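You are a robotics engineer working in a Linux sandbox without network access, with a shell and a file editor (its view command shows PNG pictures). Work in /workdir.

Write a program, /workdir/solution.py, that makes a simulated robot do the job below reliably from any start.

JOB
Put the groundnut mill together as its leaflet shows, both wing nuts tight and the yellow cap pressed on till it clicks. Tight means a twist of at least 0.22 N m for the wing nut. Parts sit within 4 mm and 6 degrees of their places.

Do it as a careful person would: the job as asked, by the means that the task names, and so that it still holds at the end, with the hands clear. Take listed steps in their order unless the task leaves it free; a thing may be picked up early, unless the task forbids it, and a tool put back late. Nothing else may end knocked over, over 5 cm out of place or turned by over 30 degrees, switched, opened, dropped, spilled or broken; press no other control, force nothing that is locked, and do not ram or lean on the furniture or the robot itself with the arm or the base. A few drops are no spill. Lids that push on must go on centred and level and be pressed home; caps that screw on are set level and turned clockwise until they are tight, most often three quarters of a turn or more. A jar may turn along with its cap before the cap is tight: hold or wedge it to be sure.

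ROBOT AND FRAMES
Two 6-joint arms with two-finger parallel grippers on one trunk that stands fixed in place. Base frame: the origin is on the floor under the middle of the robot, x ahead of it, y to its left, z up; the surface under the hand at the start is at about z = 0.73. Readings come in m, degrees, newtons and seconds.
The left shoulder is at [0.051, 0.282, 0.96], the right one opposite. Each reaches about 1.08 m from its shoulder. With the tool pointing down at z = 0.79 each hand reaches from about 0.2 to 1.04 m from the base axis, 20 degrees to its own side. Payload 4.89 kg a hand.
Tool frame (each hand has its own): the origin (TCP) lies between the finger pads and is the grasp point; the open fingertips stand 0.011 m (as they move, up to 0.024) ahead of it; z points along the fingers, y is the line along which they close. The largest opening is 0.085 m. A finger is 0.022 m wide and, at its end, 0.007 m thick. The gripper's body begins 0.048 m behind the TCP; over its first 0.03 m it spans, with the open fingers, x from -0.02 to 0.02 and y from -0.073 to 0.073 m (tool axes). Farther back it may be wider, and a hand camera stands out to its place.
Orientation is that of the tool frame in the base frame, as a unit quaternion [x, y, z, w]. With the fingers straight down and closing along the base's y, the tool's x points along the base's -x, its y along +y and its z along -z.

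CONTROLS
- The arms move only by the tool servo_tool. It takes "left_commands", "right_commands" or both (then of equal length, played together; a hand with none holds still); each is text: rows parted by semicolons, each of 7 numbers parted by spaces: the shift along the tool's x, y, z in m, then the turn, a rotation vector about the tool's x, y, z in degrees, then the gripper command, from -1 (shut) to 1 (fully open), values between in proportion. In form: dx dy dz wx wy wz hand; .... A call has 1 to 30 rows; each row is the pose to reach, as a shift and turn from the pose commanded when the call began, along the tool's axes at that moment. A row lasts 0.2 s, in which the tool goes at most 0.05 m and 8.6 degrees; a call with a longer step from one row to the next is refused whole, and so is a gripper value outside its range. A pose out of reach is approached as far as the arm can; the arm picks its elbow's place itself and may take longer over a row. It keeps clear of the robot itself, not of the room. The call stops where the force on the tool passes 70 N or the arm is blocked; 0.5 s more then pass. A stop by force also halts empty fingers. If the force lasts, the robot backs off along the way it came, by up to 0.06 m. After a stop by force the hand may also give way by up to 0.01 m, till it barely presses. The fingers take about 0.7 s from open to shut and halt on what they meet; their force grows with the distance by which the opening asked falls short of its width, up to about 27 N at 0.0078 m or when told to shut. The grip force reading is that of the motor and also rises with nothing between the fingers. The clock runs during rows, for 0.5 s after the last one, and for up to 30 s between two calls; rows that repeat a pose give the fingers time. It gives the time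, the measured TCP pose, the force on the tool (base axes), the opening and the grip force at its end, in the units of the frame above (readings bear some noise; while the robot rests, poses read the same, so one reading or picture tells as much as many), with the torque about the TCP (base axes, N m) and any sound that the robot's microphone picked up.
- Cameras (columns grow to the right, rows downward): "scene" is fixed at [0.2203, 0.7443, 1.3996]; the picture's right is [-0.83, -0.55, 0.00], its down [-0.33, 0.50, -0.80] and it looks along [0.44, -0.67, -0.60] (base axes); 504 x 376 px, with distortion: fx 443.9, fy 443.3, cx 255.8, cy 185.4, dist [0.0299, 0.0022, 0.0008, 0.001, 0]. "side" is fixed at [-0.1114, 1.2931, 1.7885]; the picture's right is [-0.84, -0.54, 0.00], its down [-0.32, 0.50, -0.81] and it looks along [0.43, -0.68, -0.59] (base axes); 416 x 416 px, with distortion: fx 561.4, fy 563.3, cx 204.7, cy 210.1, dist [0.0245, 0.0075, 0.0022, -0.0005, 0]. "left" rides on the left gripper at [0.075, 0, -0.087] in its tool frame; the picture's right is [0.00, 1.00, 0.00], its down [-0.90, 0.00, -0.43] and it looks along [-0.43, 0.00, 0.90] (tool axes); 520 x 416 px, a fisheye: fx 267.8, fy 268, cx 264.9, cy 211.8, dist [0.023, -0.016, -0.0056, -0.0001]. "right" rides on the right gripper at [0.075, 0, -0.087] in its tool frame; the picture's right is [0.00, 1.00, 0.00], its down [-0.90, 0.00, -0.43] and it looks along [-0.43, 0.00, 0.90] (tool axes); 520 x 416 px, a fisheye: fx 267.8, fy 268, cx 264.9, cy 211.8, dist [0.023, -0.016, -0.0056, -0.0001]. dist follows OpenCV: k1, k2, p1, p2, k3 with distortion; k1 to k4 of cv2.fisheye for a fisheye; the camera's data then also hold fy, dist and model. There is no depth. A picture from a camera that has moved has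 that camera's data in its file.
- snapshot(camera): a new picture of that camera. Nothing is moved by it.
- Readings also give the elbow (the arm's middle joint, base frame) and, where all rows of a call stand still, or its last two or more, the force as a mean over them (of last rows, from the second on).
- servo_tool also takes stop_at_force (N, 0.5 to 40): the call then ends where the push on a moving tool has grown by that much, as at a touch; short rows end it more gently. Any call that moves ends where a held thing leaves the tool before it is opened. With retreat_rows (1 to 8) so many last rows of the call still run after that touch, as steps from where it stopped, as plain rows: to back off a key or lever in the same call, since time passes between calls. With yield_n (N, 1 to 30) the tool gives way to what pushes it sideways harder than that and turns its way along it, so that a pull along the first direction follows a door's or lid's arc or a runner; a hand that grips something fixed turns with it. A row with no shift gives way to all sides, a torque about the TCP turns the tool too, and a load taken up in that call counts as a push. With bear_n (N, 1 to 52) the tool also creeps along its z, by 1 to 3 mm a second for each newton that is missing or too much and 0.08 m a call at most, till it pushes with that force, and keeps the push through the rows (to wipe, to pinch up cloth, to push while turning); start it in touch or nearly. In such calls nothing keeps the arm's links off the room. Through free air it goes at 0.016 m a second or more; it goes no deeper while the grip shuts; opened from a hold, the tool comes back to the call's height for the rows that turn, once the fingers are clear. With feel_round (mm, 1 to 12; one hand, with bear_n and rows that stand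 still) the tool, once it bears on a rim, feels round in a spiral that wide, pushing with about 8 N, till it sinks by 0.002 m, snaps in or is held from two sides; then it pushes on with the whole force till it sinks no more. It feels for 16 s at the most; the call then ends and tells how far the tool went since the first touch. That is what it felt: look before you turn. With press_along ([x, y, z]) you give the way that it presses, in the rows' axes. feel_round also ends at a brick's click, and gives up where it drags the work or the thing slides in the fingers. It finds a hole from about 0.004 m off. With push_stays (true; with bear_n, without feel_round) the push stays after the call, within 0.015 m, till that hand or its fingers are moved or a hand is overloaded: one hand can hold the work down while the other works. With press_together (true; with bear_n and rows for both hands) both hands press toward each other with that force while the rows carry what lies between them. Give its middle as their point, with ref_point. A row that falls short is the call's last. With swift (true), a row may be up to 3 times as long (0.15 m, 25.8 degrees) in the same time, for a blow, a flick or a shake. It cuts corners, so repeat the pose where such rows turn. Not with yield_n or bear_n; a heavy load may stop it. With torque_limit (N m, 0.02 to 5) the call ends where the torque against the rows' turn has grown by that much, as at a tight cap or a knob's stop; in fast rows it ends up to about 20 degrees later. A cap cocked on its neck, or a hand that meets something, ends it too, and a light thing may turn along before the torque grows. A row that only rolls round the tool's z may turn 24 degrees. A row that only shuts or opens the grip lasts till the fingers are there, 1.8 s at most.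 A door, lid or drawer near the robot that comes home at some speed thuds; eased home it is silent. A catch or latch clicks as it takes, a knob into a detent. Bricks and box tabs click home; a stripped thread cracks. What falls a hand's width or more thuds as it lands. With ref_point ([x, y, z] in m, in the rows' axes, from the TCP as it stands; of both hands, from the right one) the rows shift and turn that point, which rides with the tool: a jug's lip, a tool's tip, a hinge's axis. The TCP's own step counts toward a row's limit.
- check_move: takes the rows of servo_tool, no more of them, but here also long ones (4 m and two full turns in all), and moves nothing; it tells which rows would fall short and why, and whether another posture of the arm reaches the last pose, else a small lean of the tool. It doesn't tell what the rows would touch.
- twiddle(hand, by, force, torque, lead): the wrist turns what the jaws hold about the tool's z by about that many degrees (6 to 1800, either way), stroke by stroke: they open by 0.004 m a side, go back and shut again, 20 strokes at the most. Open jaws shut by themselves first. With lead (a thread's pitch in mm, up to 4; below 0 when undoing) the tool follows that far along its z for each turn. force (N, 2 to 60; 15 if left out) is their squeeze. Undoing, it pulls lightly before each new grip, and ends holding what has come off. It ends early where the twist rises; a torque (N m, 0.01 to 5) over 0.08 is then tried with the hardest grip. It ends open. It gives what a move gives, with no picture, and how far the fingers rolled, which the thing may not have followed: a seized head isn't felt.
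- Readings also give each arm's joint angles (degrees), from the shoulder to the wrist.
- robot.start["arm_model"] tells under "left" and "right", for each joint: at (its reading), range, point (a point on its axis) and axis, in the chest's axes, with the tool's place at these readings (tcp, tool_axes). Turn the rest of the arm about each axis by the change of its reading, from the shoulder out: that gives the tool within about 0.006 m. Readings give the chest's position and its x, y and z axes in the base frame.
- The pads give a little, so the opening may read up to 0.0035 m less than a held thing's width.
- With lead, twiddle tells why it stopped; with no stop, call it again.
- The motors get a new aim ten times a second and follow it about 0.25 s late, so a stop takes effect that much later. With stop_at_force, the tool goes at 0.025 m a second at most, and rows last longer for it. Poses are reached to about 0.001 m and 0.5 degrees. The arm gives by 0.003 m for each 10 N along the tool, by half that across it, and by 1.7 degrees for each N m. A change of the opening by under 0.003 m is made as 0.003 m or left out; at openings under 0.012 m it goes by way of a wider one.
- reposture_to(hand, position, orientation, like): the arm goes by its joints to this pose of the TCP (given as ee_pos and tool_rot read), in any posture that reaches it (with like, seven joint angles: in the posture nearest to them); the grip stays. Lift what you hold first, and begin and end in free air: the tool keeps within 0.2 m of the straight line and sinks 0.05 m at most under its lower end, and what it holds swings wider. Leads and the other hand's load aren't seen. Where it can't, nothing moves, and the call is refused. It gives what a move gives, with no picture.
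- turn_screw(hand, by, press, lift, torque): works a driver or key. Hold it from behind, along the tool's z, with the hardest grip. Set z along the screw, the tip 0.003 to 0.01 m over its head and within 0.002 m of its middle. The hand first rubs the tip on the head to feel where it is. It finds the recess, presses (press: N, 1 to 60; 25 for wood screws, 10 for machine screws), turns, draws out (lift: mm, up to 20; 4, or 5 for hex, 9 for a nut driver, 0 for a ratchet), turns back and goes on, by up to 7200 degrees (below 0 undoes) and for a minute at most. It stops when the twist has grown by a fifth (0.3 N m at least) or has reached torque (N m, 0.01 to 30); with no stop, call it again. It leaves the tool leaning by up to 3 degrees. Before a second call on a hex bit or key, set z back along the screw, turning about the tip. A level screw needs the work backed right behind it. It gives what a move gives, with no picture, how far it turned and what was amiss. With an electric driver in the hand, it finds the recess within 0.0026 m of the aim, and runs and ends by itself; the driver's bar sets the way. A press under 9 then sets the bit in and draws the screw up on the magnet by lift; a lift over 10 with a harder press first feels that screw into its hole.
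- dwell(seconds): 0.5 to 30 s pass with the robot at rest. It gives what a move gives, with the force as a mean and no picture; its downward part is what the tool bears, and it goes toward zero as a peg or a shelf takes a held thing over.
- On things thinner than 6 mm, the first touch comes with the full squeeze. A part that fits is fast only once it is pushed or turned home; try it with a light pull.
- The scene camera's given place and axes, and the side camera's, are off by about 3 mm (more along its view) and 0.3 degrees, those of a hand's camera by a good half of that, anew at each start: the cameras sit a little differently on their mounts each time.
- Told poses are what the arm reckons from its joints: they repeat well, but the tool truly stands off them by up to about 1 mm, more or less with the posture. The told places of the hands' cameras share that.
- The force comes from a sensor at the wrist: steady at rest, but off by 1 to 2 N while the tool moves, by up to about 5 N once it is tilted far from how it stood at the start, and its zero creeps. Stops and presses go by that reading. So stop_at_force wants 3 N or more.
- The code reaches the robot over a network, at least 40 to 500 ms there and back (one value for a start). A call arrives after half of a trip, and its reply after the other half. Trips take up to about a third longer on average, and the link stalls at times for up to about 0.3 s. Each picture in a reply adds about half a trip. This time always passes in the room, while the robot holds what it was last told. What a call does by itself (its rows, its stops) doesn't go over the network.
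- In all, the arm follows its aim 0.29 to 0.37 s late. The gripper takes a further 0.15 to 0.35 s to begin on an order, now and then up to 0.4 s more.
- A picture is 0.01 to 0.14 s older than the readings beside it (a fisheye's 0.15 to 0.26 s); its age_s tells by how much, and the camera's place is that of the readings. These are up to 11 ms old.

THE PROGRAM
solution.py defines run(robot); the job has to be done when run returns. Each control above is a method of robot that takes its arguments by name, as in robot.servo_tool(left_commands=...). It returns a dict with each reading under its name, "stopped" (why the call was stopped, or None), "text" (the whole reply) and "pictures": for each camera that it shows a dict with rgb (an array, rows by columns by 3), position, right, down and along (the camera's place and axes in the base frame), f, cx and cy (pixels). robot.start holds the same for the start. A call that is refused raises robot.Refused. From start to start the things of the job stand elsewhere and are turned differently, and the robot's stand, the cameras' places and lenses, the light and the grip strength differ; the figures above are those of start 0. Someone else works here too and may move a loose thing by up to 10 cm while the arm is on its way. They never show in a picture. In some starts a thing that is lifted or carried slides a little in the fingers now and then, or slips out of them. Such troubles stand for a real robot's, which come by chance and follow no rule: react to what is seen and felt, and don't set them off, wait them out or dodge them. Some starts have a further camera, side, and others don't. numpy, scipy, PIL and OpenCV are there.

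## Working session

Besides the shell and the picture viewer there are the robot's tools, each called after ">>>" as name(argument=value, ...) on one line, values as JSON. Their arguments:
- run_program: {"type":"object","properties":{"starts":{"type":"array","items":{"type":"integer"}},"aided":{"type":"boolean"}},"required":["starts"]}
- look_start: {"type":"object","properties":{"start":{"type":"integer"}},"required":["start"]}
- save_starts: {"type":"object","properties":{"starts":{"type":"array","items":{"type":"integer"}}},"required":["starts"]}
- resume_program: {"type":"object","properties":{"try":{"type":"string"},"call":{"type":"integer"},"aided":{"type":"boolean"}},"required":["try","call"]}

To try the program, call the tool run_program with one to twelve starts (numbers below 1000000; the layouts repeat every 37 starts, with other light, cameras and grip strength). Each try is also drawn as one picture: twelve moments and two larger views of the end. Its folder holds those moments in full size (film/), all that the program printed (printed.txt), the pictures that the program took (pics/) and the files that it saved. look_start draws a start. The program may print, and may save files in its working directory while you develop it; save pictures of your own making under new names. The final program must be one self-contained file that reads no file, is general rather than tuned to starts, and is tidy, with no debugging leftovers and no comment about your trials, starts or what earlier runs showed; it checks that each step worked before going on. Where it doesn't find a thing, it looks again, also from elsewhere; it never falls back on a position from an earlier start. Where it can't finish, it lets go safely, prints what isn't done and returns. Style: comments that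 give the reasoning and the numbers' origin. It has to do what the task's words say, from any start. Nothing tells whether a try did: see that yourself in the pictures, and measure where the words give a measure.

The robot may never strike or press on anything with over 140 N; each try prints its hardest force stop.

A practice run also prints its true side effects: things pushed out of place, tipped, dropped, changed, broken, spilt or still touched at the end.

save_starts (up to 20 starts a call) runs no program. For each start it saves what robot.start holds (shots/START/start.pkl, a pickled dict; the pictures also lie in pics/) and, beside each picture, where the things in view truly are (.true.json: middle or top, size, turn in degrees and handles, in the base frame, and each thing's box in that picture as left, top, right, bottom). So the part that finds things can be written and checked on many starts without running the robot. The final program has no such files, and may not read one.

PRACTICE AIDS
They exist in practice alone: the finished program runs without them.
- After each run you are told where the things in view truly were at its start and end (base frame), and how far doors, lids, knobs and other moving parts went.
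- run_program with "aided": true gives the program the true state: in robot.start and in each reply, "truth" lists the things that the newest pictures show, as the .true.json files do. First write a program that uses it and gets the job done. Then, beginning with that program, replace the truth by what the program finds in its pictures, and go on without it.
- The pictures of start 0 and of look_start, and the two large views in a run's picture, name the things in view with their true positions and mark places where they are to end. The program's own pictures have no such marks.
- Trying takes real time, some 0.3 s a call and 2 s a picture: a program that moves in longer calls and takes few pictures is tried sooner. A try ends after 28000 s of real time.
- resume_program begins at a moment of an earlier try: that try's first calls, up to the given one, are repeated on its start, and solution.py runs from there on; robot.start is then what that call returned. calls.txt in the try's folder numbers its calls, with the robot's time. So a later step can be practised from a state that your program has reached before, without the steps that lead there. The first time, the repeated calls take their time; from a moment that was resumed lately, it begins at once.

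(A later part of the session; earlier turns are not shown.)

```bash
cd /workdir; sed -n 1,390p src/i_job.py
```

```text
# ----------------------------------------------------------------------------------------- the job

# Where the hands look over the table from: x, y, yaw and pitch. At this height they clear all that stands on it.
# At a yaw near 150 the camera is on the hand's far side and sees behind the mill.
STATIONS = {'left': [(0.64, 0.50, 0, 0), (0.78, 0.48, 0, 15), (0.72, 0.38, 80, 0), (0.80, 0.24, 150, 0), (0.76, 0.20, 0, 15),
                     (0.72, 0.14, -80, 0), (0.62, 0.18, 0, 0)],
            'right': [(0.64, -0.12, 0, 0), (0.78, -0.15, 0, 15), (0.71, -0.01, 80, 0), (0.70, -0.13, -80, 0), (0.755, -0.11, -140, 0)]}
STATION_HEIGHT = 1.05
LARGEST_FIRST = [PLATE, BRIDGE, HOPPER, PAN, BURR, CRANK, WORM, SPINDLE, BUSH, CAP, NUT, SPACER]
PITCH = 0.0013  # of the posts' thread
WINGS_FREE = 0.048  # an opening at which the fingers pass round a wing nut
NUDGE = np.array((0.0004, 0.0004, 0.5))  # along x and y, and about z: about the play of a bar on the posts
CAP_HOME = 0.2318  # the cap's top over the table, once it has clicked
TIGHT_NUT = 0.34  # N m; the task asks for 0.22, and the wrist's reading is good to about 0.04


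class Job:
    def __init__(self, robot):
        self.arms = [Arm(robot, 'left'), Arm(robot, 'right')]
        self.done = 0  # how many of the seats are finished
        self.mill, self.loose, self.holder = [], [], []  # the mill begins with its base
        self.surfaces = np.empty((0, 3))  # of all other things
        self.area = None  # where the parts lay at first, which is certain to be table
        self.first_look = [], []  # the views and the parts of the first survey
        self.mirages, self.hemmed_in = [], []
        self.active = self.studied_by = self.taken_from = None
        self.seat_in_doubt = False
        self.surveys = self.setbacks = self.detours = 0
        self.random = np.random.default_rng(0)

    @property
    def parts(self):
        return self.mill + self.loose + self.holder

    @property
    def seat(self):
        return SEATS[self.done]

    def mounted(self, kind):
        return next(p for p in self.mill if p.kind is kind)

    def relief(self, *without, also=(), scatter=0.004):
        """All that stands on the table. Stereo points are sparse and scatter, so they are widened."""
        surfaces = [self.surfaces + scatter * way for way in (X, -X, Y, -Y)]
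        return Relief(*surfaces, *[p.skin for p in self.parts if p not in without], *also)

    def future_mill(self, until=len(SEATS)):
        return [apply(self.mill[0].pose @ shift(seat.x, 0, seat.z), seat.kind.skin) for seat in SEATS[self.done:until]]

    def park(self, arm):
        pose = shift(*WAITING * (1, arm.side, 1)) @ DOWN
        if length((arm.pose - pose)[:3, 3]) > 0.01:
            arm.travel(pose, self.relief())

    def use(self, arm):
        """Only one arm works at a time; the other waits out of its way."""
        if arm is not self.active:
            self.park(next(other for other in self.arms if other is not arm))
            self.active = arm

    def arm_for(self, point):
        """The working arm, unless the other one reaches the point better."""
        return max(self.arms, key=lambda arm: min(arm.spare(shift(*point) @ DOWN), 0.02) + 0.005 * (arm is self.active))

    # Seeing

    def survey(self):
        """Looks over the table with both hands, each time from other places. The views come in pairs, for stereo."""
        views, relief = [], self.relief()
        offset = self.random.uniform(-0.03, 0.03, 2) * (self.surveys > 0)
        for arm in sorted(self.arms, key=lambda a: a is not self.active):
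            self.use(arm)
            for x, y, yaw, pitch in STATIONS[arm.name]:
                pose = shift(*offset + (x, y), STATION_HEIGHT) @ turn(UP, yaw) @ turn(Y, -pitch) @ DOWN
                arm.travel(pose, relief)
                views.append(arm.look())
                arm.follow([shift(x=0.04) @ pose], BRISK)
                views.append(arm.look())
            if not self.surveys:
                calibrate([view for view in views if view.arm is arm])
        self.surveys += 1
        note('survey', views=views)  #dbg
        self.take_stock(views)

    def take_stock(self, views):
        """Finds the mill, the loose parts and everything else on the table."""
        surfaces, views = without_strays(map_surfaces(views)), views[::2]
        self.find_mill(views, surfaces)
        self.find_loose(views, surfaces)
        # The parts' models are more exact than the stereo points on them, which scatter by some millimetres.
        near_parts = Relief(*[p.skin for p in self.parts], *self.future_mill()).height(surfaces, ROOMY)
        self.surfaces = without_strays(surfaces[(near_parts < TABLE + 0.001) | (surfaces[:, 2] > near_parts + 0.03)])
        if self.area is None and len(self.loose) > len(SEATS) / 2:
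            self.area = Delaunay([p.middle[:2] for p in self.parts])
            self.first_look = views, [Part(p.kind, p.pose) for p in self.parts]
            for part in self.loose:
                part.studied = is_upright(part)  # as it was laid out
        if self.area is None:
            raise Retry('the parts are not to be seen')
        self.hemmed_in = list(filter(self.will_be_hemmed_in, neighbours(self.mill[0], self.loose)))
        self.studied_by = None
        note('found', job=self)  #dbg

    def find_mill(self, views, surfaces):
        if self.mill and self.refit_mill(best_views(self.mill[0], views, 4), 0.003):
            return
        found = find_parts([BASE], views, [], surfaces)
        if not found:
            raise Retry('the base is not to be seen')
        if not self.mill:
            self.mill = found
        else:
            self.move_mill(min((found[0].pose @ turn(UP, a) for a in (0, 180)), key=lambda T: angle_between(T, self.mill[0].pose)))

    def find_loose(self, views, surfaces):
        for view, part in itertools.product(views, self.mill[1:]):
            view.screen(part)
        kept = [part for part in self.loose if is_still_there(part, views, self.parts)]
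        missing = collections.Counter(seat.kind for seat in SEATS[len(self.mill) - 1:]) - collections.Counter(p.kind for p in kept)
        found = find_parts(sorted(missing.elements(), key=LARGEST_FIRST.index), views, self.mill + self.holder + kept, surfaces,
                           self.area is not None, [part for part in self.loose if part not in kept], self.doubt)
        self.loose = kept + found
        for cap in (part for part in self.loose if part.kind is CAP and self.area is not None):
            cap.pose = right_way_up(cap, views)
        self.holder = [find_holder(p, views)[1] for p in found if p.kind is SPINDLE and is_upright(p)] or self.holder

    def doubt(self, part):
        """What speaks against a match: that it has been tried in vain, or that its colour was there from the start,
        unless it can be a part that was overlooked then."""
        def refutations(match):
            return sum(m.kind is match.kind and length(m.middle - match.middle) < 0.01 for m in self.mirages)

        views, parts = self.first_look
        one_missed = sum(p.kind is part.kind and not refutations(p) for p in parts) < sum(seat.kind is part.kind for seat in SEATS)
        overlooked = one_missed and (is_upright(part) or part.kind is SPACER)
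        colour = colour_share(part, best_views(part, views, 4), neighbours(part, parts, 0.15))
        return 0.1 * refutations(part) + 0.6 * (not overlooked) * max(0, colour - 0.25)

    def refute(self, part, why='is not where it was'):
        self.loose.remove(part)
        self.mirages.append(part)
        return Retry(f'the {part.kind.name} {why}')

    def will_be_hemmed_in(self, part):
        """Whether there will be no good grip on a part when its turn comes, because the mill has grown in the way."""
        its_turn = max(k for k, seat in enumerate(SEATS) if seat.kind is part.kind)
        relief = self.relief(*self.loose, also=self.future_mill(its_turn))
        return not any(grip.cost < 5 for grip in find_grips(self.arms, part, relief, grip_poses(part)))

    def move_mill(self, base_pose):
        move = base_pose @ inverse(self.mill[0].pose)
        for part in self.mill:
            part.pose = move @ part.pose

    def refit_mill(self, views, play):
        base = Part(BASE, self.mill[0].pose)
        support = fit(base, views, (play, play, 0, 0, 0, 400 * play), self.mill[1:])
        if support > SEEN:
            even_out(base, views, (0.001, 0.001, 0, 0, 0, 0.4), self.mill[1:])
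        note('mill', part=base, views=views, support=support, before=self.mill[0].pose)  #dbg
        if support > SEEN:  #dbg
            self.move_mill(base.pose)
        return support > SEEN

    def refit(self, part, views, play, frame=None):
        """Fits a known part anew, and returns whether the views show it. A hexagon that may be far off is tried at three turns."""
        yaws = (0, 20, -20) if part.kind.period == 60 and play[5] > 1 and is_standing(part) else (0,)
        support, seen = best_fit([Part(part.kind, part.pose @ turn(UP, a)) for a in yaws], views, play, neighbours(part, self.parts), frame)
        note('refit', part=seen, views=views, support=support, before=part.pose)  #dbg
        if not is_shown(seen, views, support):
            return False
        part.pose = right_way_up(seen, views) if part.kind is CAP else seen.pose
        return True

    def look_round(self, arm, point):
        """Two views from opposite sides of a point, so that what the camera's mount is off by cancels out.

        After a setback they are other sides.
        """
        self.use(arm)
        way, relief = np.copysign(1, arm.posture(arm.pose)[2]), self.relief()
        roll = way * (85, 125, 50)[self.setbacks % 3]
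        pose = arm.drawn_in(point, roll)
        swept = np.vstack([apply(pose @ turn(UP, a), hand_points(OPEN)[::5]) for a in range(0, 360, 20)])
        arm.travel(arm.drawn_in(pose[:3, 3] + max(0, relief.lift(swept, ROOMY) + 0.012) * UP, roll), relief)
        views = [arm.look()]
        arm.roll(180 * way)
        return views + [arm.look()]

    def study_mill(self, arm):
        """Measures the mill with the arm that is to work on it: each arm has its own small errors."""
        top = max(p.skin[:, 2].max() for p in self.mill)
        views = self.look_round(arm, np.r_[self.mill[0].pose[:2, 3], top + 0.045])
        self.studied_by = None
        if not self.refit_mill(views, 0.002):
            raise Retry('the base is not where it was')
        # The bush, the spindle and the cap have play; the latest of them marks the axis and hides the one before.
        for guide in [p for p in self.mill if p.kind in (BUSH, SPINDLE, CAP)][-1:]:
            play = 0.0007, 0.0007, 0, 0, 0, guide.kind.period / 60
            if self.refit(guide, views, play):
                even_out(guide, views, play, neighbours(guide, self.mill))
        self.studied_by = arm
        return views

    def study_toppled(self, part):
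        views = self.look_round(self.arm_for(part.middle + 0.1 * UP), part.middle + 0.07 * UP)
        support, seen = best_look_alike(part, views, neighbours(part, self.parts))
        note('toppled', part=seen, views=views, support=support, before=part.pose)  #dbg
        if not is_shown(seen, views, support):
            raise self.refute(part)
        part.pose, part.studied = raised(seen.pose, max(0, TABLE - seen.skin[:, 2].min())), True
        if part.kind is CAP:
            part.pose = right_way_up(part, views)

    def check_load(self, arm, view):
        """Measures how the part is held. It can slide along the pads, swing between them and spin about its own axis."""
        held, kind = arm.held, arm.load.kind
        frame = shift(*apply(arm.pose, arm.pinch))
        across, along = arm.pose[:3, 1], held.pose[:3, 2]
        frame[:3, :3] = np.column_stack([unit(np.cross(across, along)), across, np.cross(unit(np.cross(across, along)), across)])
        play = np.array((0.001, 0.0003, 0.001, 0.15, 1.0, 0.7 * (kind.period > 0 and kind is not SPINDLE)))
        slid = Part(kind, held.pose)
        support, wide_support = fit(held, [view], play, self.mill, frame, wide=False), fit(slid, [view], 3.5 * play, self.mill, frame)
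        note('load', part=slid if wide_support > support + 0.08 else held, views=[view], support=support, before=arm.held.pose, arm=arm, why='%.2f' % wide_support)  #dbg
        # A wide search gains up to 0.07 by chance.
        if wide_support > support + 0.08:
            support, held = wide_support, slid
        if support < 0.45 and not is_shown(held, [view], support):
            raise Retry(f'the {kind.name} has shifted in the fingers')
        arm.load.pose = inverse(arm.pose) @ held.pose

    def check_base(self, view, held):
        """Makes sure that the mill has not been moved meanwhile; the load may hide much of it."""
        base = Part(BASE, self.mill[0].pose)
        support = fit(base, [view], (0.001, 0.001, 0, 0, 0, 0.3), [*self.mill[1:], held])
        note('target', part=base, views=[view], support=support, before=self.mill[0].pose)  #dbg
        if support < 0.7 * SEEN or length(base.middle - self.mill[0].middle) > 0.0045:
            raise Retry('the base is not where it was')

    def find_on_mill(self, views, near):
        """The part that the views show in the present seat or caught above it, or None.

        Without a pose to start near, each of its turns is tried.
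        """
        seat = self.seat
        pose, others = self.seat_pose(seat, near), self.mill[:self.done + 1]
        yaws = range(0, seat.kind.period, 20) if near is None and seat.kind in (NUT, CRANK) else (0,)

        def best(rises, tilt):
            tries = [Part(seat.kind, raised(pose, rise) @ turn(UP, yaw)) for yaw in yaws for rise in rises]
            play = 0.0007, 0.0007, 0.0015, tilt, tilt, 6 * (seat.kind.period > 0)
            support, part = max(((fit(p, views, play, others, p.pose), p) for p in tries), key=lambda f: f[0])
            note('seated', part=part, views=views, support=support, before=pose, colour=float(colour_share(part, views)), through=float(seen_through(part, views, others)))  #dbg
            return support * (is_shown(part, views, support) and (support > 0.45 or support > seen_through(part, views, others))), part

        support, part = best((0, -THREAD / 2, -THREAD) if near is None and seat.kind is NUT else (0,), 0)
        if support < 0.42:
            caught = best([*np.subtract(seat.entries, seat.z), *np.arange(0.008, seat.entries[0] - seat.z, 0.008)], 3)
            if caught[0] > max(support, SEEN) + 0.1:
                support, part = caught
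        return part if support else None

    def check_seat(self, arm, near=None):
        """Returns whether the present seat's part is on the mill. If it is caught above its seat it counts as loose."""
        part = self.find_on_mill(self.study_mill(arm), near)
        del self.mill[self.done + 1:]
        self.seat_in_doubt = False
        if part is None:
            return False
        if part.pose[2, 3] > TABLE + self.seat.z + 0.004:
            self.loose.append(part)
        else:
            rise = part.pose[2, 3] - TABLE - self.seat.z if part.kind is NUT else 0
            self.mill.append(Part(part.kind, raised(self.seat_pose(self.seat, part.pose), rise)))
        return True

    # Handling

    def grips(self, part, rough=False):
        """Grips on a part. The working arm is preferred; after setbacks chance has a say, so that they do not repeat."""
        if any(burdens(other, part) for other in neighbours(part, self.loose, 0.15)):
            return []
        grips = find_grips(self.arms, part, self.relief(part), grip_poses(part, rough))
        if rough and not grips:
            grips = self.tight_grips(part, part)
        return [grip._replace(cost=grip.cost + 0.7 * (grip.arm is not self.active) + self.setbacks * self.random.random() / 2) for grip in grips]

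    def tight_grips(self, part, *without):
        """The last resort: grips with little to spare, to which the hand has to feel its way down."""
        poses = [*grip_poses(part, pitches=FINE_PITCHES), *end_grip_poses(part)]
        return find_grips(self.arms, part, self.relief(*without, scatter=0), poses)

    def take(self, part, planner, for_mill=False):
        """Plans, looks at the part from just over the grip, plans again if it lies otherwise, and takes it.

        Returns the plan, or None if there is none.
        """
        if not part.studied and (part.kind is CAP or not is_standing(part)):
            self.study_toppled(part)
        for _ in range(6):
            plan = planner(part)
            if plan is None:
                return None
            grip, arm = plan.grip, plan.grip.arm
            note('plan', plan=plan, part=part)  #dbg
            if for_mill and self.studied_by is not arm:
                self.study_mill(arm)
                continue
            self.use(arm)
            arm.travel(raised(grip.pose, grip.hover), self.relief(), grip.opening)
            before, middle = part.pose, part.middle
            if not self.refit(part, [arm.look()], (0.002, 0.002, 0, 0, 0, rest_play(part, 0.002)[5]), rest_frame(part)):
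                raise self.refute(part)
            # The spindle's flats are hard to see; the width of the grip will tell how they stand.
            if length(part.middle - middle) < 0.003 and angle_between(part.pose, before) < (22 if part.kind is SPINDLE else 3.5):
                break
        else:
            raise self.refute(part)
        if part.kind is SPINDLE and is_upright(part):
            part.pose = shift(*part.middle - middle) @ before
        pose = part.pose @ inverse(before) @ grip.pose
        self.close_on(arm, pose, part.kind, grip.width)
        self.loose.remove(part)
        if part.skin[:, 2].min() < TABLE + 2 * BOARD:
            self.taken_from = pose @ grip.held.pose
        arm.load = Part(part.kind, inverse(arm.pose) @ pose @ grip.held.pose)
        arm.load.pose[1, 3] = grip.held.pose[1, 3]  # the fingers centre it between them
        if part.kind is SPINDLE and arm.opening > 0.014:  # 13.2 mm across its flats, 15.2 across its corners
            arm.load.pose = arm.load.pose @ turn(UP, 30)
        if grip.width == HOLDS[HOPPER].width:  # pads that lean across its curved rim raise its far side by 2 to 4 degrees
            arm.load.pose = swung(arm.pinch, 2.7, np.cross(arm.load.middle - arm.pinch, arm.load.pose[:3, 2])) @ arm.load.pose
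        return plan

    def close_on(self, arm, pose, kind, width):
        """From over the pose down to it, and shuts the fingers."""
        opening = arm.asked
        arm.settle(raised(pose, arm.pose[2, 3] - pose[2, 3]))
        if arm.follow([pose], SLOW, stop_at_force=5) and arm.pose[2, 3] > pose[2, 3] + 0.003:
            raise Retry(f'the fingers came down on something at the {kind.name}')
        arm.set_fingers(0.0)
        if abs(arm.opening - width) > 0.004 or arm.opening < 0.0015:
            arm.set_fingers(opening)
            raise Retry(f'the fingers did not get the {kind.name}')

    def let_go(self, arm, opening=None):
        """Opens the fingers and lifts them clear. Returns the part, at the pose at which it was let go."""
        part, arm.load = arm.held, None
        arm.set_fingers(opening or min(round(arm.opening + 0.014, 3), OPEN))
        arm.lift(0.025)
        return part

    def put_down(self, arm, goal, **guard):
        arm.travel(raised(goal, 0.02) @ inverse(arm.load.pose), self.relief(), **guard)
        arm.touch(0.035)
        part = self.let_go(arm)
        if lean(part.pose) < 12:
            part.pose = shift(*goal[:3, 3]) @ turn(UP, heading(goal[:3, 0]))
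        self.loose.append(part)
        return part

    def put_back(self, arm):
        """Returns the load to where it was taken from, by touch; if it hangs on something, it is left there."""
        try:
            self.put_down(arm, self.taken_from, stop_at_force=12)
        except Retry:
            self.seat_in_doubt = True
            if arm.load:
                arm.touch(arm.foot + 0.01, SLOW)
                self.let_go(arm)
            raise

    def stage(self, part, keep_free=()):
        """Moves a part to a free spot within easy reach, and returns whether it could. The spindle stays in its holder."""
        def planner(part):
            reserved = self.relief(part, also=[*keep_free, *self.future_mill()])
            return plan_staging(self.grips(part, rough=part.kind not in BARS), part, self.relief(part), reserved, self.area)

        plan = None if part.kind is SPINDLE and is_upright(part) else self.take(part, planner)
        if plan and lean(self.put_down(plan.grip.arm, plan.goal).pose) > 0.1:
            self.survey()
        return plan is not None or part.kind in BARS and self.drag(part)

    def drag(self, bar):
        """Slides a bar that cannot be taken at its hub, and returns whether it could. It is too heavy to be lifted by an eye."""
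        plan = self.take(bar, lambda part: plan_dragging(self.grips(part, rough=True), part, self.relief(part), self.area))
        if plan:
            plan.grip.arm.bring([raised(plan.goal, 0.001)], SLOW, stop_at_force=12)
            self.loose.append(self.let_go(plan.grip.arm))
```

```bash
cd /workdir; sed -n 391,750p src/i_job.py
```

```text
        return plan is not None

    def make_room(self, part):
        """Moves the neighbour that keeps the hands from a part."""
        def blame(other):
            frees = bool(find_grips(self.arms, part, self.relief(part, other), grip_poses(part)))
            return not burdens(other, part), not frees, part.distance(other.skin).min()

        if self.tight_grips(part, *self.loose):
            for other in sorted(neighbours(part, self.loose, 0.18), key=blame):
                if self.stage(other, [part.skin + 0.05 * way for way in (X, -X, Y, -Y)]):
                    return
        raise self.refute(part, 'cannot be taken')

    # Assembling

    def seat_pose(self, seat, near=None):
        """The seat's pose; with near, at that one of its turns which is nearest to that pose."""
        pose = self.mill[0].pose @ shift(seat.x, 0, seat.z)
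        if seat.kind in (SPINDLE, *ON_HEXAGON, CAP):
            guide = self.mounted(BUSH if seat.kind is SPINDLE else SPINDLE).pose
            pose[:2, 3] = guide[:2, 3]
            if seat.kind is not SPINDLE:
                pose = pose @ turn(UP, wrap(yaw_of(guide) - yaw_of(pose), 60))
        if near is None:
            return pose
        off = yaw_of(near) - yaw_of(pose)
        period = 60 if seat.kind is CRANK else 0 if seat.kind is NUT else seat.kind.period
        return pose @ turn(UP, off - wrap(off, period) if period else off)

    def seating_plan(self, part, seat):
        # The crank goes on along the bridge, as the leaflet shows it.
        step = 180 if seat.kind is CRANK else 15 if seat.kind is NUT else seat.kind.period or 15
        goals = [self.seat_pose(seat) @ turn(UP, yaw) for yaw in range(0, 360, step)]
        return plan_seating(self.grips(part), seat, goals, self.relief(part))

    def is_on_both_posts(self, arm):
        """An eye that is about 1 mm off stays on its post's tip and swings the bar between the pads, with too little force
        to feel; but the camera sees it. The bar goes on in two stages, because from 5 degrees on the other eye wedges."""
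        for depth, most in ((0.004, 1.6), (0.007, 3.0)):
            if arm.foot > POST_TOP - depth + 0.0015:
                arm.touch(arm.foot - POST_TOP + depth, force=9)
            self.check_load(arm, arm.look())
            if lean(arm.held.pose) > most:
                return False
        return arm.foot < POST_TOP - 0.004

    def lower(self, arm, seat, goal, rise):
        """Lowers the held part by touch, and returns whether it got well past all its entries."""
        end, low_enough = seat.z + (rise if rise > 0.0015 else -0.004), seat.z + rise + 0.003
        is_bar = seat.kind in BARS
        through = POST_TOP if is_bar else max(low_enough, seat.entries[-1] - 0.02)
        # Each leg begins by making up for what the last one strayed.
        for z in [*[entry + 0.004 for entry in seat.entries[1:]], POST_TOP - 0.004 if is_bar else end]:
            if arm.bring([raised(goal, z - seat.z)], CREEP, stop_at_force=4):
                break
        if is_bar and not self.is_on_both_posts(arm):
            return False
        twists = [15, -30, 45] if seat.kind in ON_HEXAGON else [0]
        for _ in range(8):
            note('lowered', foot=arm.foot, through=low_enough, arm=arm)  #dbg
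            start = arm.foot
            if start < low_enough:
                return True
            if length((arm.held.pose - goal)[:2, 3]) > 0.009:  # it gives way in the fingers, and the hand follows it
                break
            if start > through:
                arm.press(8, 3, feel_round=4)
            if arm.foot > end + 0.001:
                arm.touch(arm.foot - end, force=4 if arm.foot > through else 8)
            if arm.foot > start - 0.003:
                if not twists or arm.foot < through:
                    break
                arm.lift(0.003)
                arm.swing(arm.held.pose, twists.pop(0))
                arm.touch(arm.foot - end)
        note('lowered', foot=arm.foot, through=through, arm=arm)  #dbg
        return arm.foot < through

    def draw_off(self, arm, step, foot):
        """Lifts a part that did not go in, and returns whether it came free.

        A bar's eye locks on its post if it is pulled while it presses sideways or is cocked. So the hand first
        gives way by the step, then levels the bar about its upper end.
        """
        held = arm.held.pose
        place = shift(*held[:3, 3] + (*step[:2], 0)) @ turn(UP, step[2])
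        eased, level = place @ shift(*-held[:3, 3]) @ held, place @ turn(UP, yaw_of(held))
        rises = POSTS[1] * np.sin(np.radians(lean(held))), foot - arm.foot
        return not arm.bring([eased, eased, raised(level, min(rises)), raised(level, rises[1])], CREEP, stop_at_force=12)

    def insert(self, seat, plan):
        arm, above = plan.grip.arm, seat.entries[0] + 0.008 - seat.z
        arm.travel(raised(self.seat_pose(seat, plan.goal), above) @ inverse(arm.load.pose), self.relief())
        self.seat_in_doubt = True
        nudge = np.zeros(3)
        for attempt in range(8 if seat.kind in BARS else 4):
            view = arm.look()
            self.check_load(arm, view)
            if seat.kind is not HOPPER:  # which hides all that is under it
                self.check_base(view, arm.held)
            # A part that has swung far between the pads is taken anew, or the hand would stand otherwise than planned.
            if attempt and angle_between(arm.load.pose, plan.grip.held.pose) > 12:
                break
            goal = shift(*nudge[:2]) @ self.seat_pose(seat, plan.goal) @ turn(UP, nudge[2])
            arm.settle(raised(goal, above) @ inverse(arm.load.pose))
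            free = arm.level_push
            if self.lower(arm, seat, goal, plan.rise):
                return
            # The chamfers push the part the way that it has to go; 1.5 N and 0.1 N m are clear signs.
            step = np.clip((arm.level_push - free) / (1.5, 1.5, 0.1), -1, 1) * NUDGE
            nudge += step + self.random.uniform(-0.5, 0.5, 3) * NUDGE * (attempt > 1)
            note('nudge', why=f'{step / NUDGE} {nudge * (1000, 1000, 1)}')  #dbg
            if not self.draw_off(arm, step, seat.z + above):
                break
        raise Retry(f'the {seat.kind.name} does not go in')

    def is_caught(self, part):
        """Whether a loose part hangs above the present seat."""
        offset = (part.pose - self.seat_pose(self.seat))[:3, 3]
        return part.kind is self.seat.kind and offset[2] > 0.004 and length(offset[:2]) < 0.02

    def ease_down(self, bar):
        """Presses on the upper end of a bar that is wedged on the posts, and returns whether it slid home. A pull would lock it."""
        spot = max(apply(bar.pose, [(x, 0, bar.kind.height) for x in (-0.046, 0.046)]), key=lambda point: point[2])
        poses = [grip_pose(spot + 0.008 * UP, yaw_of(bar.pose) + yaw, pitch, 0.0) for yaw in (0, 180) for pitch in PITCHES]
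        relief = self.relief(bar)
        grip = min(find_grips(self.arms, bar, relief, [(pose, bar.pose, 0.0, 0.0) for pose in poses]), key=lambda g: g.cost, default=None)
        if grip is None:
            return False
        self.use(grip.arm)
        grip.arm.travel(grip.pose, self.relief(), 0.0)
        self.loose.remove(bar)
        self.seat_in_doubt = True
        room = -relief.lift(apply(grip.pose, hand_points(0.0)), TIGHT)
        grip.arm.touch(min(room, spot[2] - TABLE - self.seat.z - bar.kind.height + 0.008), force=32)
        grip.arm.lift(0.02)
        if not self.check_seat(grip.arm, bar.pose):
            raise Retry(f'the {bar.kind.name} is not in its seat')
        return len(self.mill) > self.done + 1

    def fill(self, seat):
        """One move toward filling the seat: puts its part in, or brings that where it can be taken from."""
        def urgency(part):
            others = [p for p in self.loose if p.kind is not part.kind]
            return (not self.is_caught(part), not any(burdens(part, p) for p in neighbours(part, others, 0.15)),
                    min([1, *[p.distance(part.skin).min() for p in others]]))

        if seat.kind in BARS and any(self.ease_down(bar) for bar in list(filter(self.is_caught, self.loose))):
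            return
        candidates = sorted((p for p in self.loose if p.kind is seat.kind), key=urgency)
        if not candidates:
            self.seat_in_doubt = True
            raise Retry(f'the {seat.kind.name} is not to be seen')
        for part in candidates:
            plan = self.take(part, lambda p: self.seating_plan(p, seat), for_mill=True)
            if plan:
                break
        else:
            self.detours += 1
            if self.detours % 4 == 0:
                raise Retry(f'there is no way to put the {seat.kind.name} in')
            if not any(self.stage(part) for part in candidates):
                self.make_room(candidates[0])
            return
        arm = plan.grip.arm
        if self.is_caught(part) and not self.draw_off(arm, np.zeros(3), seat.entries[0] + 0.008):
            raise Retry(f'the {seat.kind.name} is stuck')
        self.insert(seat, plan)
        if seat.kind is CRANK:
            self.align_crank(arm, arm.held)
        part = self.let_go(arm, plan.grip.opening)
        if seat.kind in ON_HEXAGON:
            spindle = self.mounted(SPINDLE)
            spindle.pose = spindle.pose @ turn(UP, wrap(yaw_of(part.pose) - yaw_of(spindle.pose), 60))
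        self.mill.append(Part(seat.kind, self.seat_pose(seat, part.pose)))
        if not self.check_seat(arm, part.pose):
            self.seat_in_doubt = True  # one look is not enough to gainsay the touch
            raise Retry(f'the {seat.kind.name} is not in its seat')

    def askew(self, crank):
        return wrap(yaw_of(crank.pose) - yaw_of(self.mill[0].pose), 180)

    def align_crank(self, arm, crank):
        """Turns the gripped crank along the bridge. The spindle follows with 8 degrees of play, which a swing to both sides evens out."""
        arm.swing(crank.pose, *np.subtract((7, -7, 0), self.askew(crank)))

    def check_crank(self):
        """The crank spins freely, so a brush can have turned it since it was put on. The fingers still reach its hub past the cap."""
        crank = self.mounted(CRANK)
        for _ in range(3):
            views = self.study_mill(self.active)
            tries = [Part(CRANK, crank.pose @ turn(UP, yaw)) for yaw in range(0, 360, 20)]
            support, seen = best_fit(tries, views, (0.0007, 0.0007, 0.0015, 0, 0, 6), neighbours(crank, self.mill), crank.pose)
            note('crank', part=seen, views=views, support=support, before=crank.pose, zero=float(self.askew(seen)))  #dbg
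            if not is_shown(seen, views, support):
                break
            crank.pose = crank.pose @ turn(UP, yaw_of(seen.pose) - yaw_of(crank.pose))
            if abs(self.askew(crank)) < 3:
                return
            plan = plan_seating(self.grips(crank), SEATS[-2], [crank.pose @ turn(UP, -self.askew(crank))], self.relief(crank))
            if plan is None:
                break
            grip, arm = plan.grip, plan.grip.arm
            self.use(arm)
            arm.travel(raised(grip.pose, grip.hover), self.relief(), grip.opening)
            self.close_on(arm, grip.pose, CRANK, grip.width)
            self.align_crank(arm, crank)
            arm.set_fingers(grip.opening)
            arm.lift(grip.hover)
            crank.pose = plan.goal
        raise Retry('the crank does not stand along the bridge')

    def tighten(self, nut):
        """Runs a wing nut down in half turns, then tightens it in small steps against the wrist's reading.

        At the edge of its reach the hand leans by a few degrees; the pads then rock on the nut like a universal joint.
        """
        hold, seated = HOLDS[NUT], TABLE + self.seat.z - THREAD
        arm = self.arm_for(nut.middle + 0.04 * UP)
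        if arm is not self.studied_by:
            self.study_mill(arm)
        poses = [raised(nut.pose, 0.015) @ grip_pose((0, 0, hold.height), yaw, 0, hold.width) for yaw in hold.yaws]
        over = arm.leaned(max(poses, key=lambda p: (arm.posture(p)[2] < 160, arm.posture(p)[2])), fingertip(hold.width) - 0.003)
        if over is None:
            raise Retry('the wing nut is out of reach')
        arm.travel(over, self.relief(), round(hold.width + 2 * hold.gap, 3))
        self.seat_in_doubt = True
        self.close_on(arm, raised(over, 0.012 * np.sin(np.radians(lean(over))) - 0.015), NUT, hold.width)
        turned, zero, lowest = 0.0, arm.twist, arm.pose[2, 3] + seated - nut.pose[2, 3] + 0.0005

        def regrip():
            """Half a turn back the wings stand as before."""
            arm.set_fingers(WINGS_FREE)
            arm.roll(-180, sink=arm.pose[2, 3] - lowest if turned > 500 else 0.0)
            arm.set_fingers(0.0)
            if abs(arm.opening - hold.width) > 0.004:
                arm.set_fingers(WINGS_FREE)
                raise Retry('the fingers lost the wing nut')

        # It is pressed lightly until the thread has caught, and turned more slowly toward the end.
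        while turned < 3600:
            before = arm.posture(arm.pose)[2]
            if before < -15:
                regrip()
                continue
            stroke, pressing = min(180, before + 160), {'bear_n': 4} if turned < 500 else {}
            stopped = arm.roll(stroke, 22 if turned < 1500 else 9, PITCH * stroke / 360, torque_limit=0.12, **pressing)
            turned += before - arm.posture(arm.pose)[2]
            note('stroke', arm=arm, turned=turned, zero=zero)  #dbg
            if stopped and abs(arm.twist - zero) > 0.08:
                break
        for _ in range(60):
            if abs(arm.twist - zero) > TIGHT_NUT:
                break
            if arm.posture(arm.pose)[2] < -MOST_ROLL + 4:
                regrip()
            arm.roll(3)
        tight = abs(arm.twist - zero) > TIGHT_NUT
        note('tight', arm=arm, zero=float(arm.twist - zero), turned=turned)  #dbg
        arm.set_fingers(WINGS_FREE)
        arm.lift(0.03)
        if not tight:
            raise Retry('the wing nut does not get tight')
        if not self.check_seat(arm) or self.mill[-1].pose[2, 3] > seated + 0.004:
            self.seat_in_doubt = True
            raise Retry('the wing nut is not down on the bridge')

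    def press_cap(self, cap):
        """Presses the cap home with the shut fingertips; its catch takes about 14 N."""
        arm = self.active
        tips = cap.pose[:3, 3] + (CAP.height + 0.008) * UP
        over = arm.aimed(tips + fingertip(0) * UP, np.copysign(90, arm.posture(arm.pose)[2]))
        if arm.spare(over) < 0:
            # A leaning hand presses with its nearer finger, whose middle lies 5 mm off its own.
            over = arm.leaned(shift(*0.005 * arm.posture(over)[0]) @ over, fingertip(0))
        if over is None:
            raise Retry('the cap is out of reach')
        arm.travel(over, self.relief(), 0.0)
        arm.touch(0.018)
        for force in (24, 34):
            arm.press(force, 10)
            top = apply(arm.pose, fingertip(0) * UP)[2] - TABLE
            note('pressed', arm=arm, clicked=arm.snapped, top=top)  #dbg
            if arm.snapped:
                break
        arm.lift(0.04)
        if not arm.snapped and abs(top - CAP_HOME) > 0.0015:
            self.seat_in_doubt = True
            raise Retry('the cap has not clicked')

    def advance(self):
        if len(self.mill) > self.done + 1:
            if self.seat.kind is NUT:
                self.tighten(self.mill[-1])
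            elif self.seat.kind is CAP:
                self.press_cap(self.mill[-1])
                self.check_crank()
            self.done += 1
            self.setbacks = self.detours = 0
        # Once the pan has left its place there is room for what has to come out from behind the mill.
        elif self.done < 2 or not any(self.stage(part) for part in self.hemmed_in if part in self.loose):
            for arm in self.arms:
                arm.snapped = False
            self.fill(self.seat)

    def recover(self):
        """Frees the hands, and has a new look at the seat or at everything."""
        for arm in self.arms:
            if arm.load:
                self.put_back(arm)
        if self.seat_in_doubt:
            arm = self.arm_for(self.seat_pose(self.seat)[:3, 3] + 0.05 * UP)
            try:
                if self.check_seat(arm):
                    return
            except Retry:
                self.survey()
                self.check_seat(arm)
                return
        self.survey()

    def run(self):
        step = self.survey
        step = resumed(self, step)  #dbg
        for _ in range(100):
            try:
                checkpoint(self, step)  #dbg
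                step()
                if self.done == len(SEATS):
                    return
                step = self.advance
            except Retry as trouble:
                print(f'Trying again: {trouble}.')
                note('retry', why=str(trouble))  #dbg
                self.setbacks += 1
                if self.setbacks > 7:
                    raise GiveUp(trouble)
                step = self.recover
        raise GiveUp('it takes too many moves')

    def finish(self):
        """Puts down what a hand still holds, and takes both hands out of the way."""
        for arm in sorted(self.arms, key=lambda a: a is not self.active):
            with contextlib.suppress(Retry):
                if arm.load:
                    self.put_back(arm)
            with contextlib.suppress(Retry):
                self.park(arm)


def run(robot):
    job = Job(robot)
    try:
        job.run()
        print('The mill is together.')
    except GiveUp as why:
        print(f'Not done, because {why}. Still to mount:', ', '.join(seat.kind.name for seat in SEATS[job.done:]))
    finally:
        job.finish()
```

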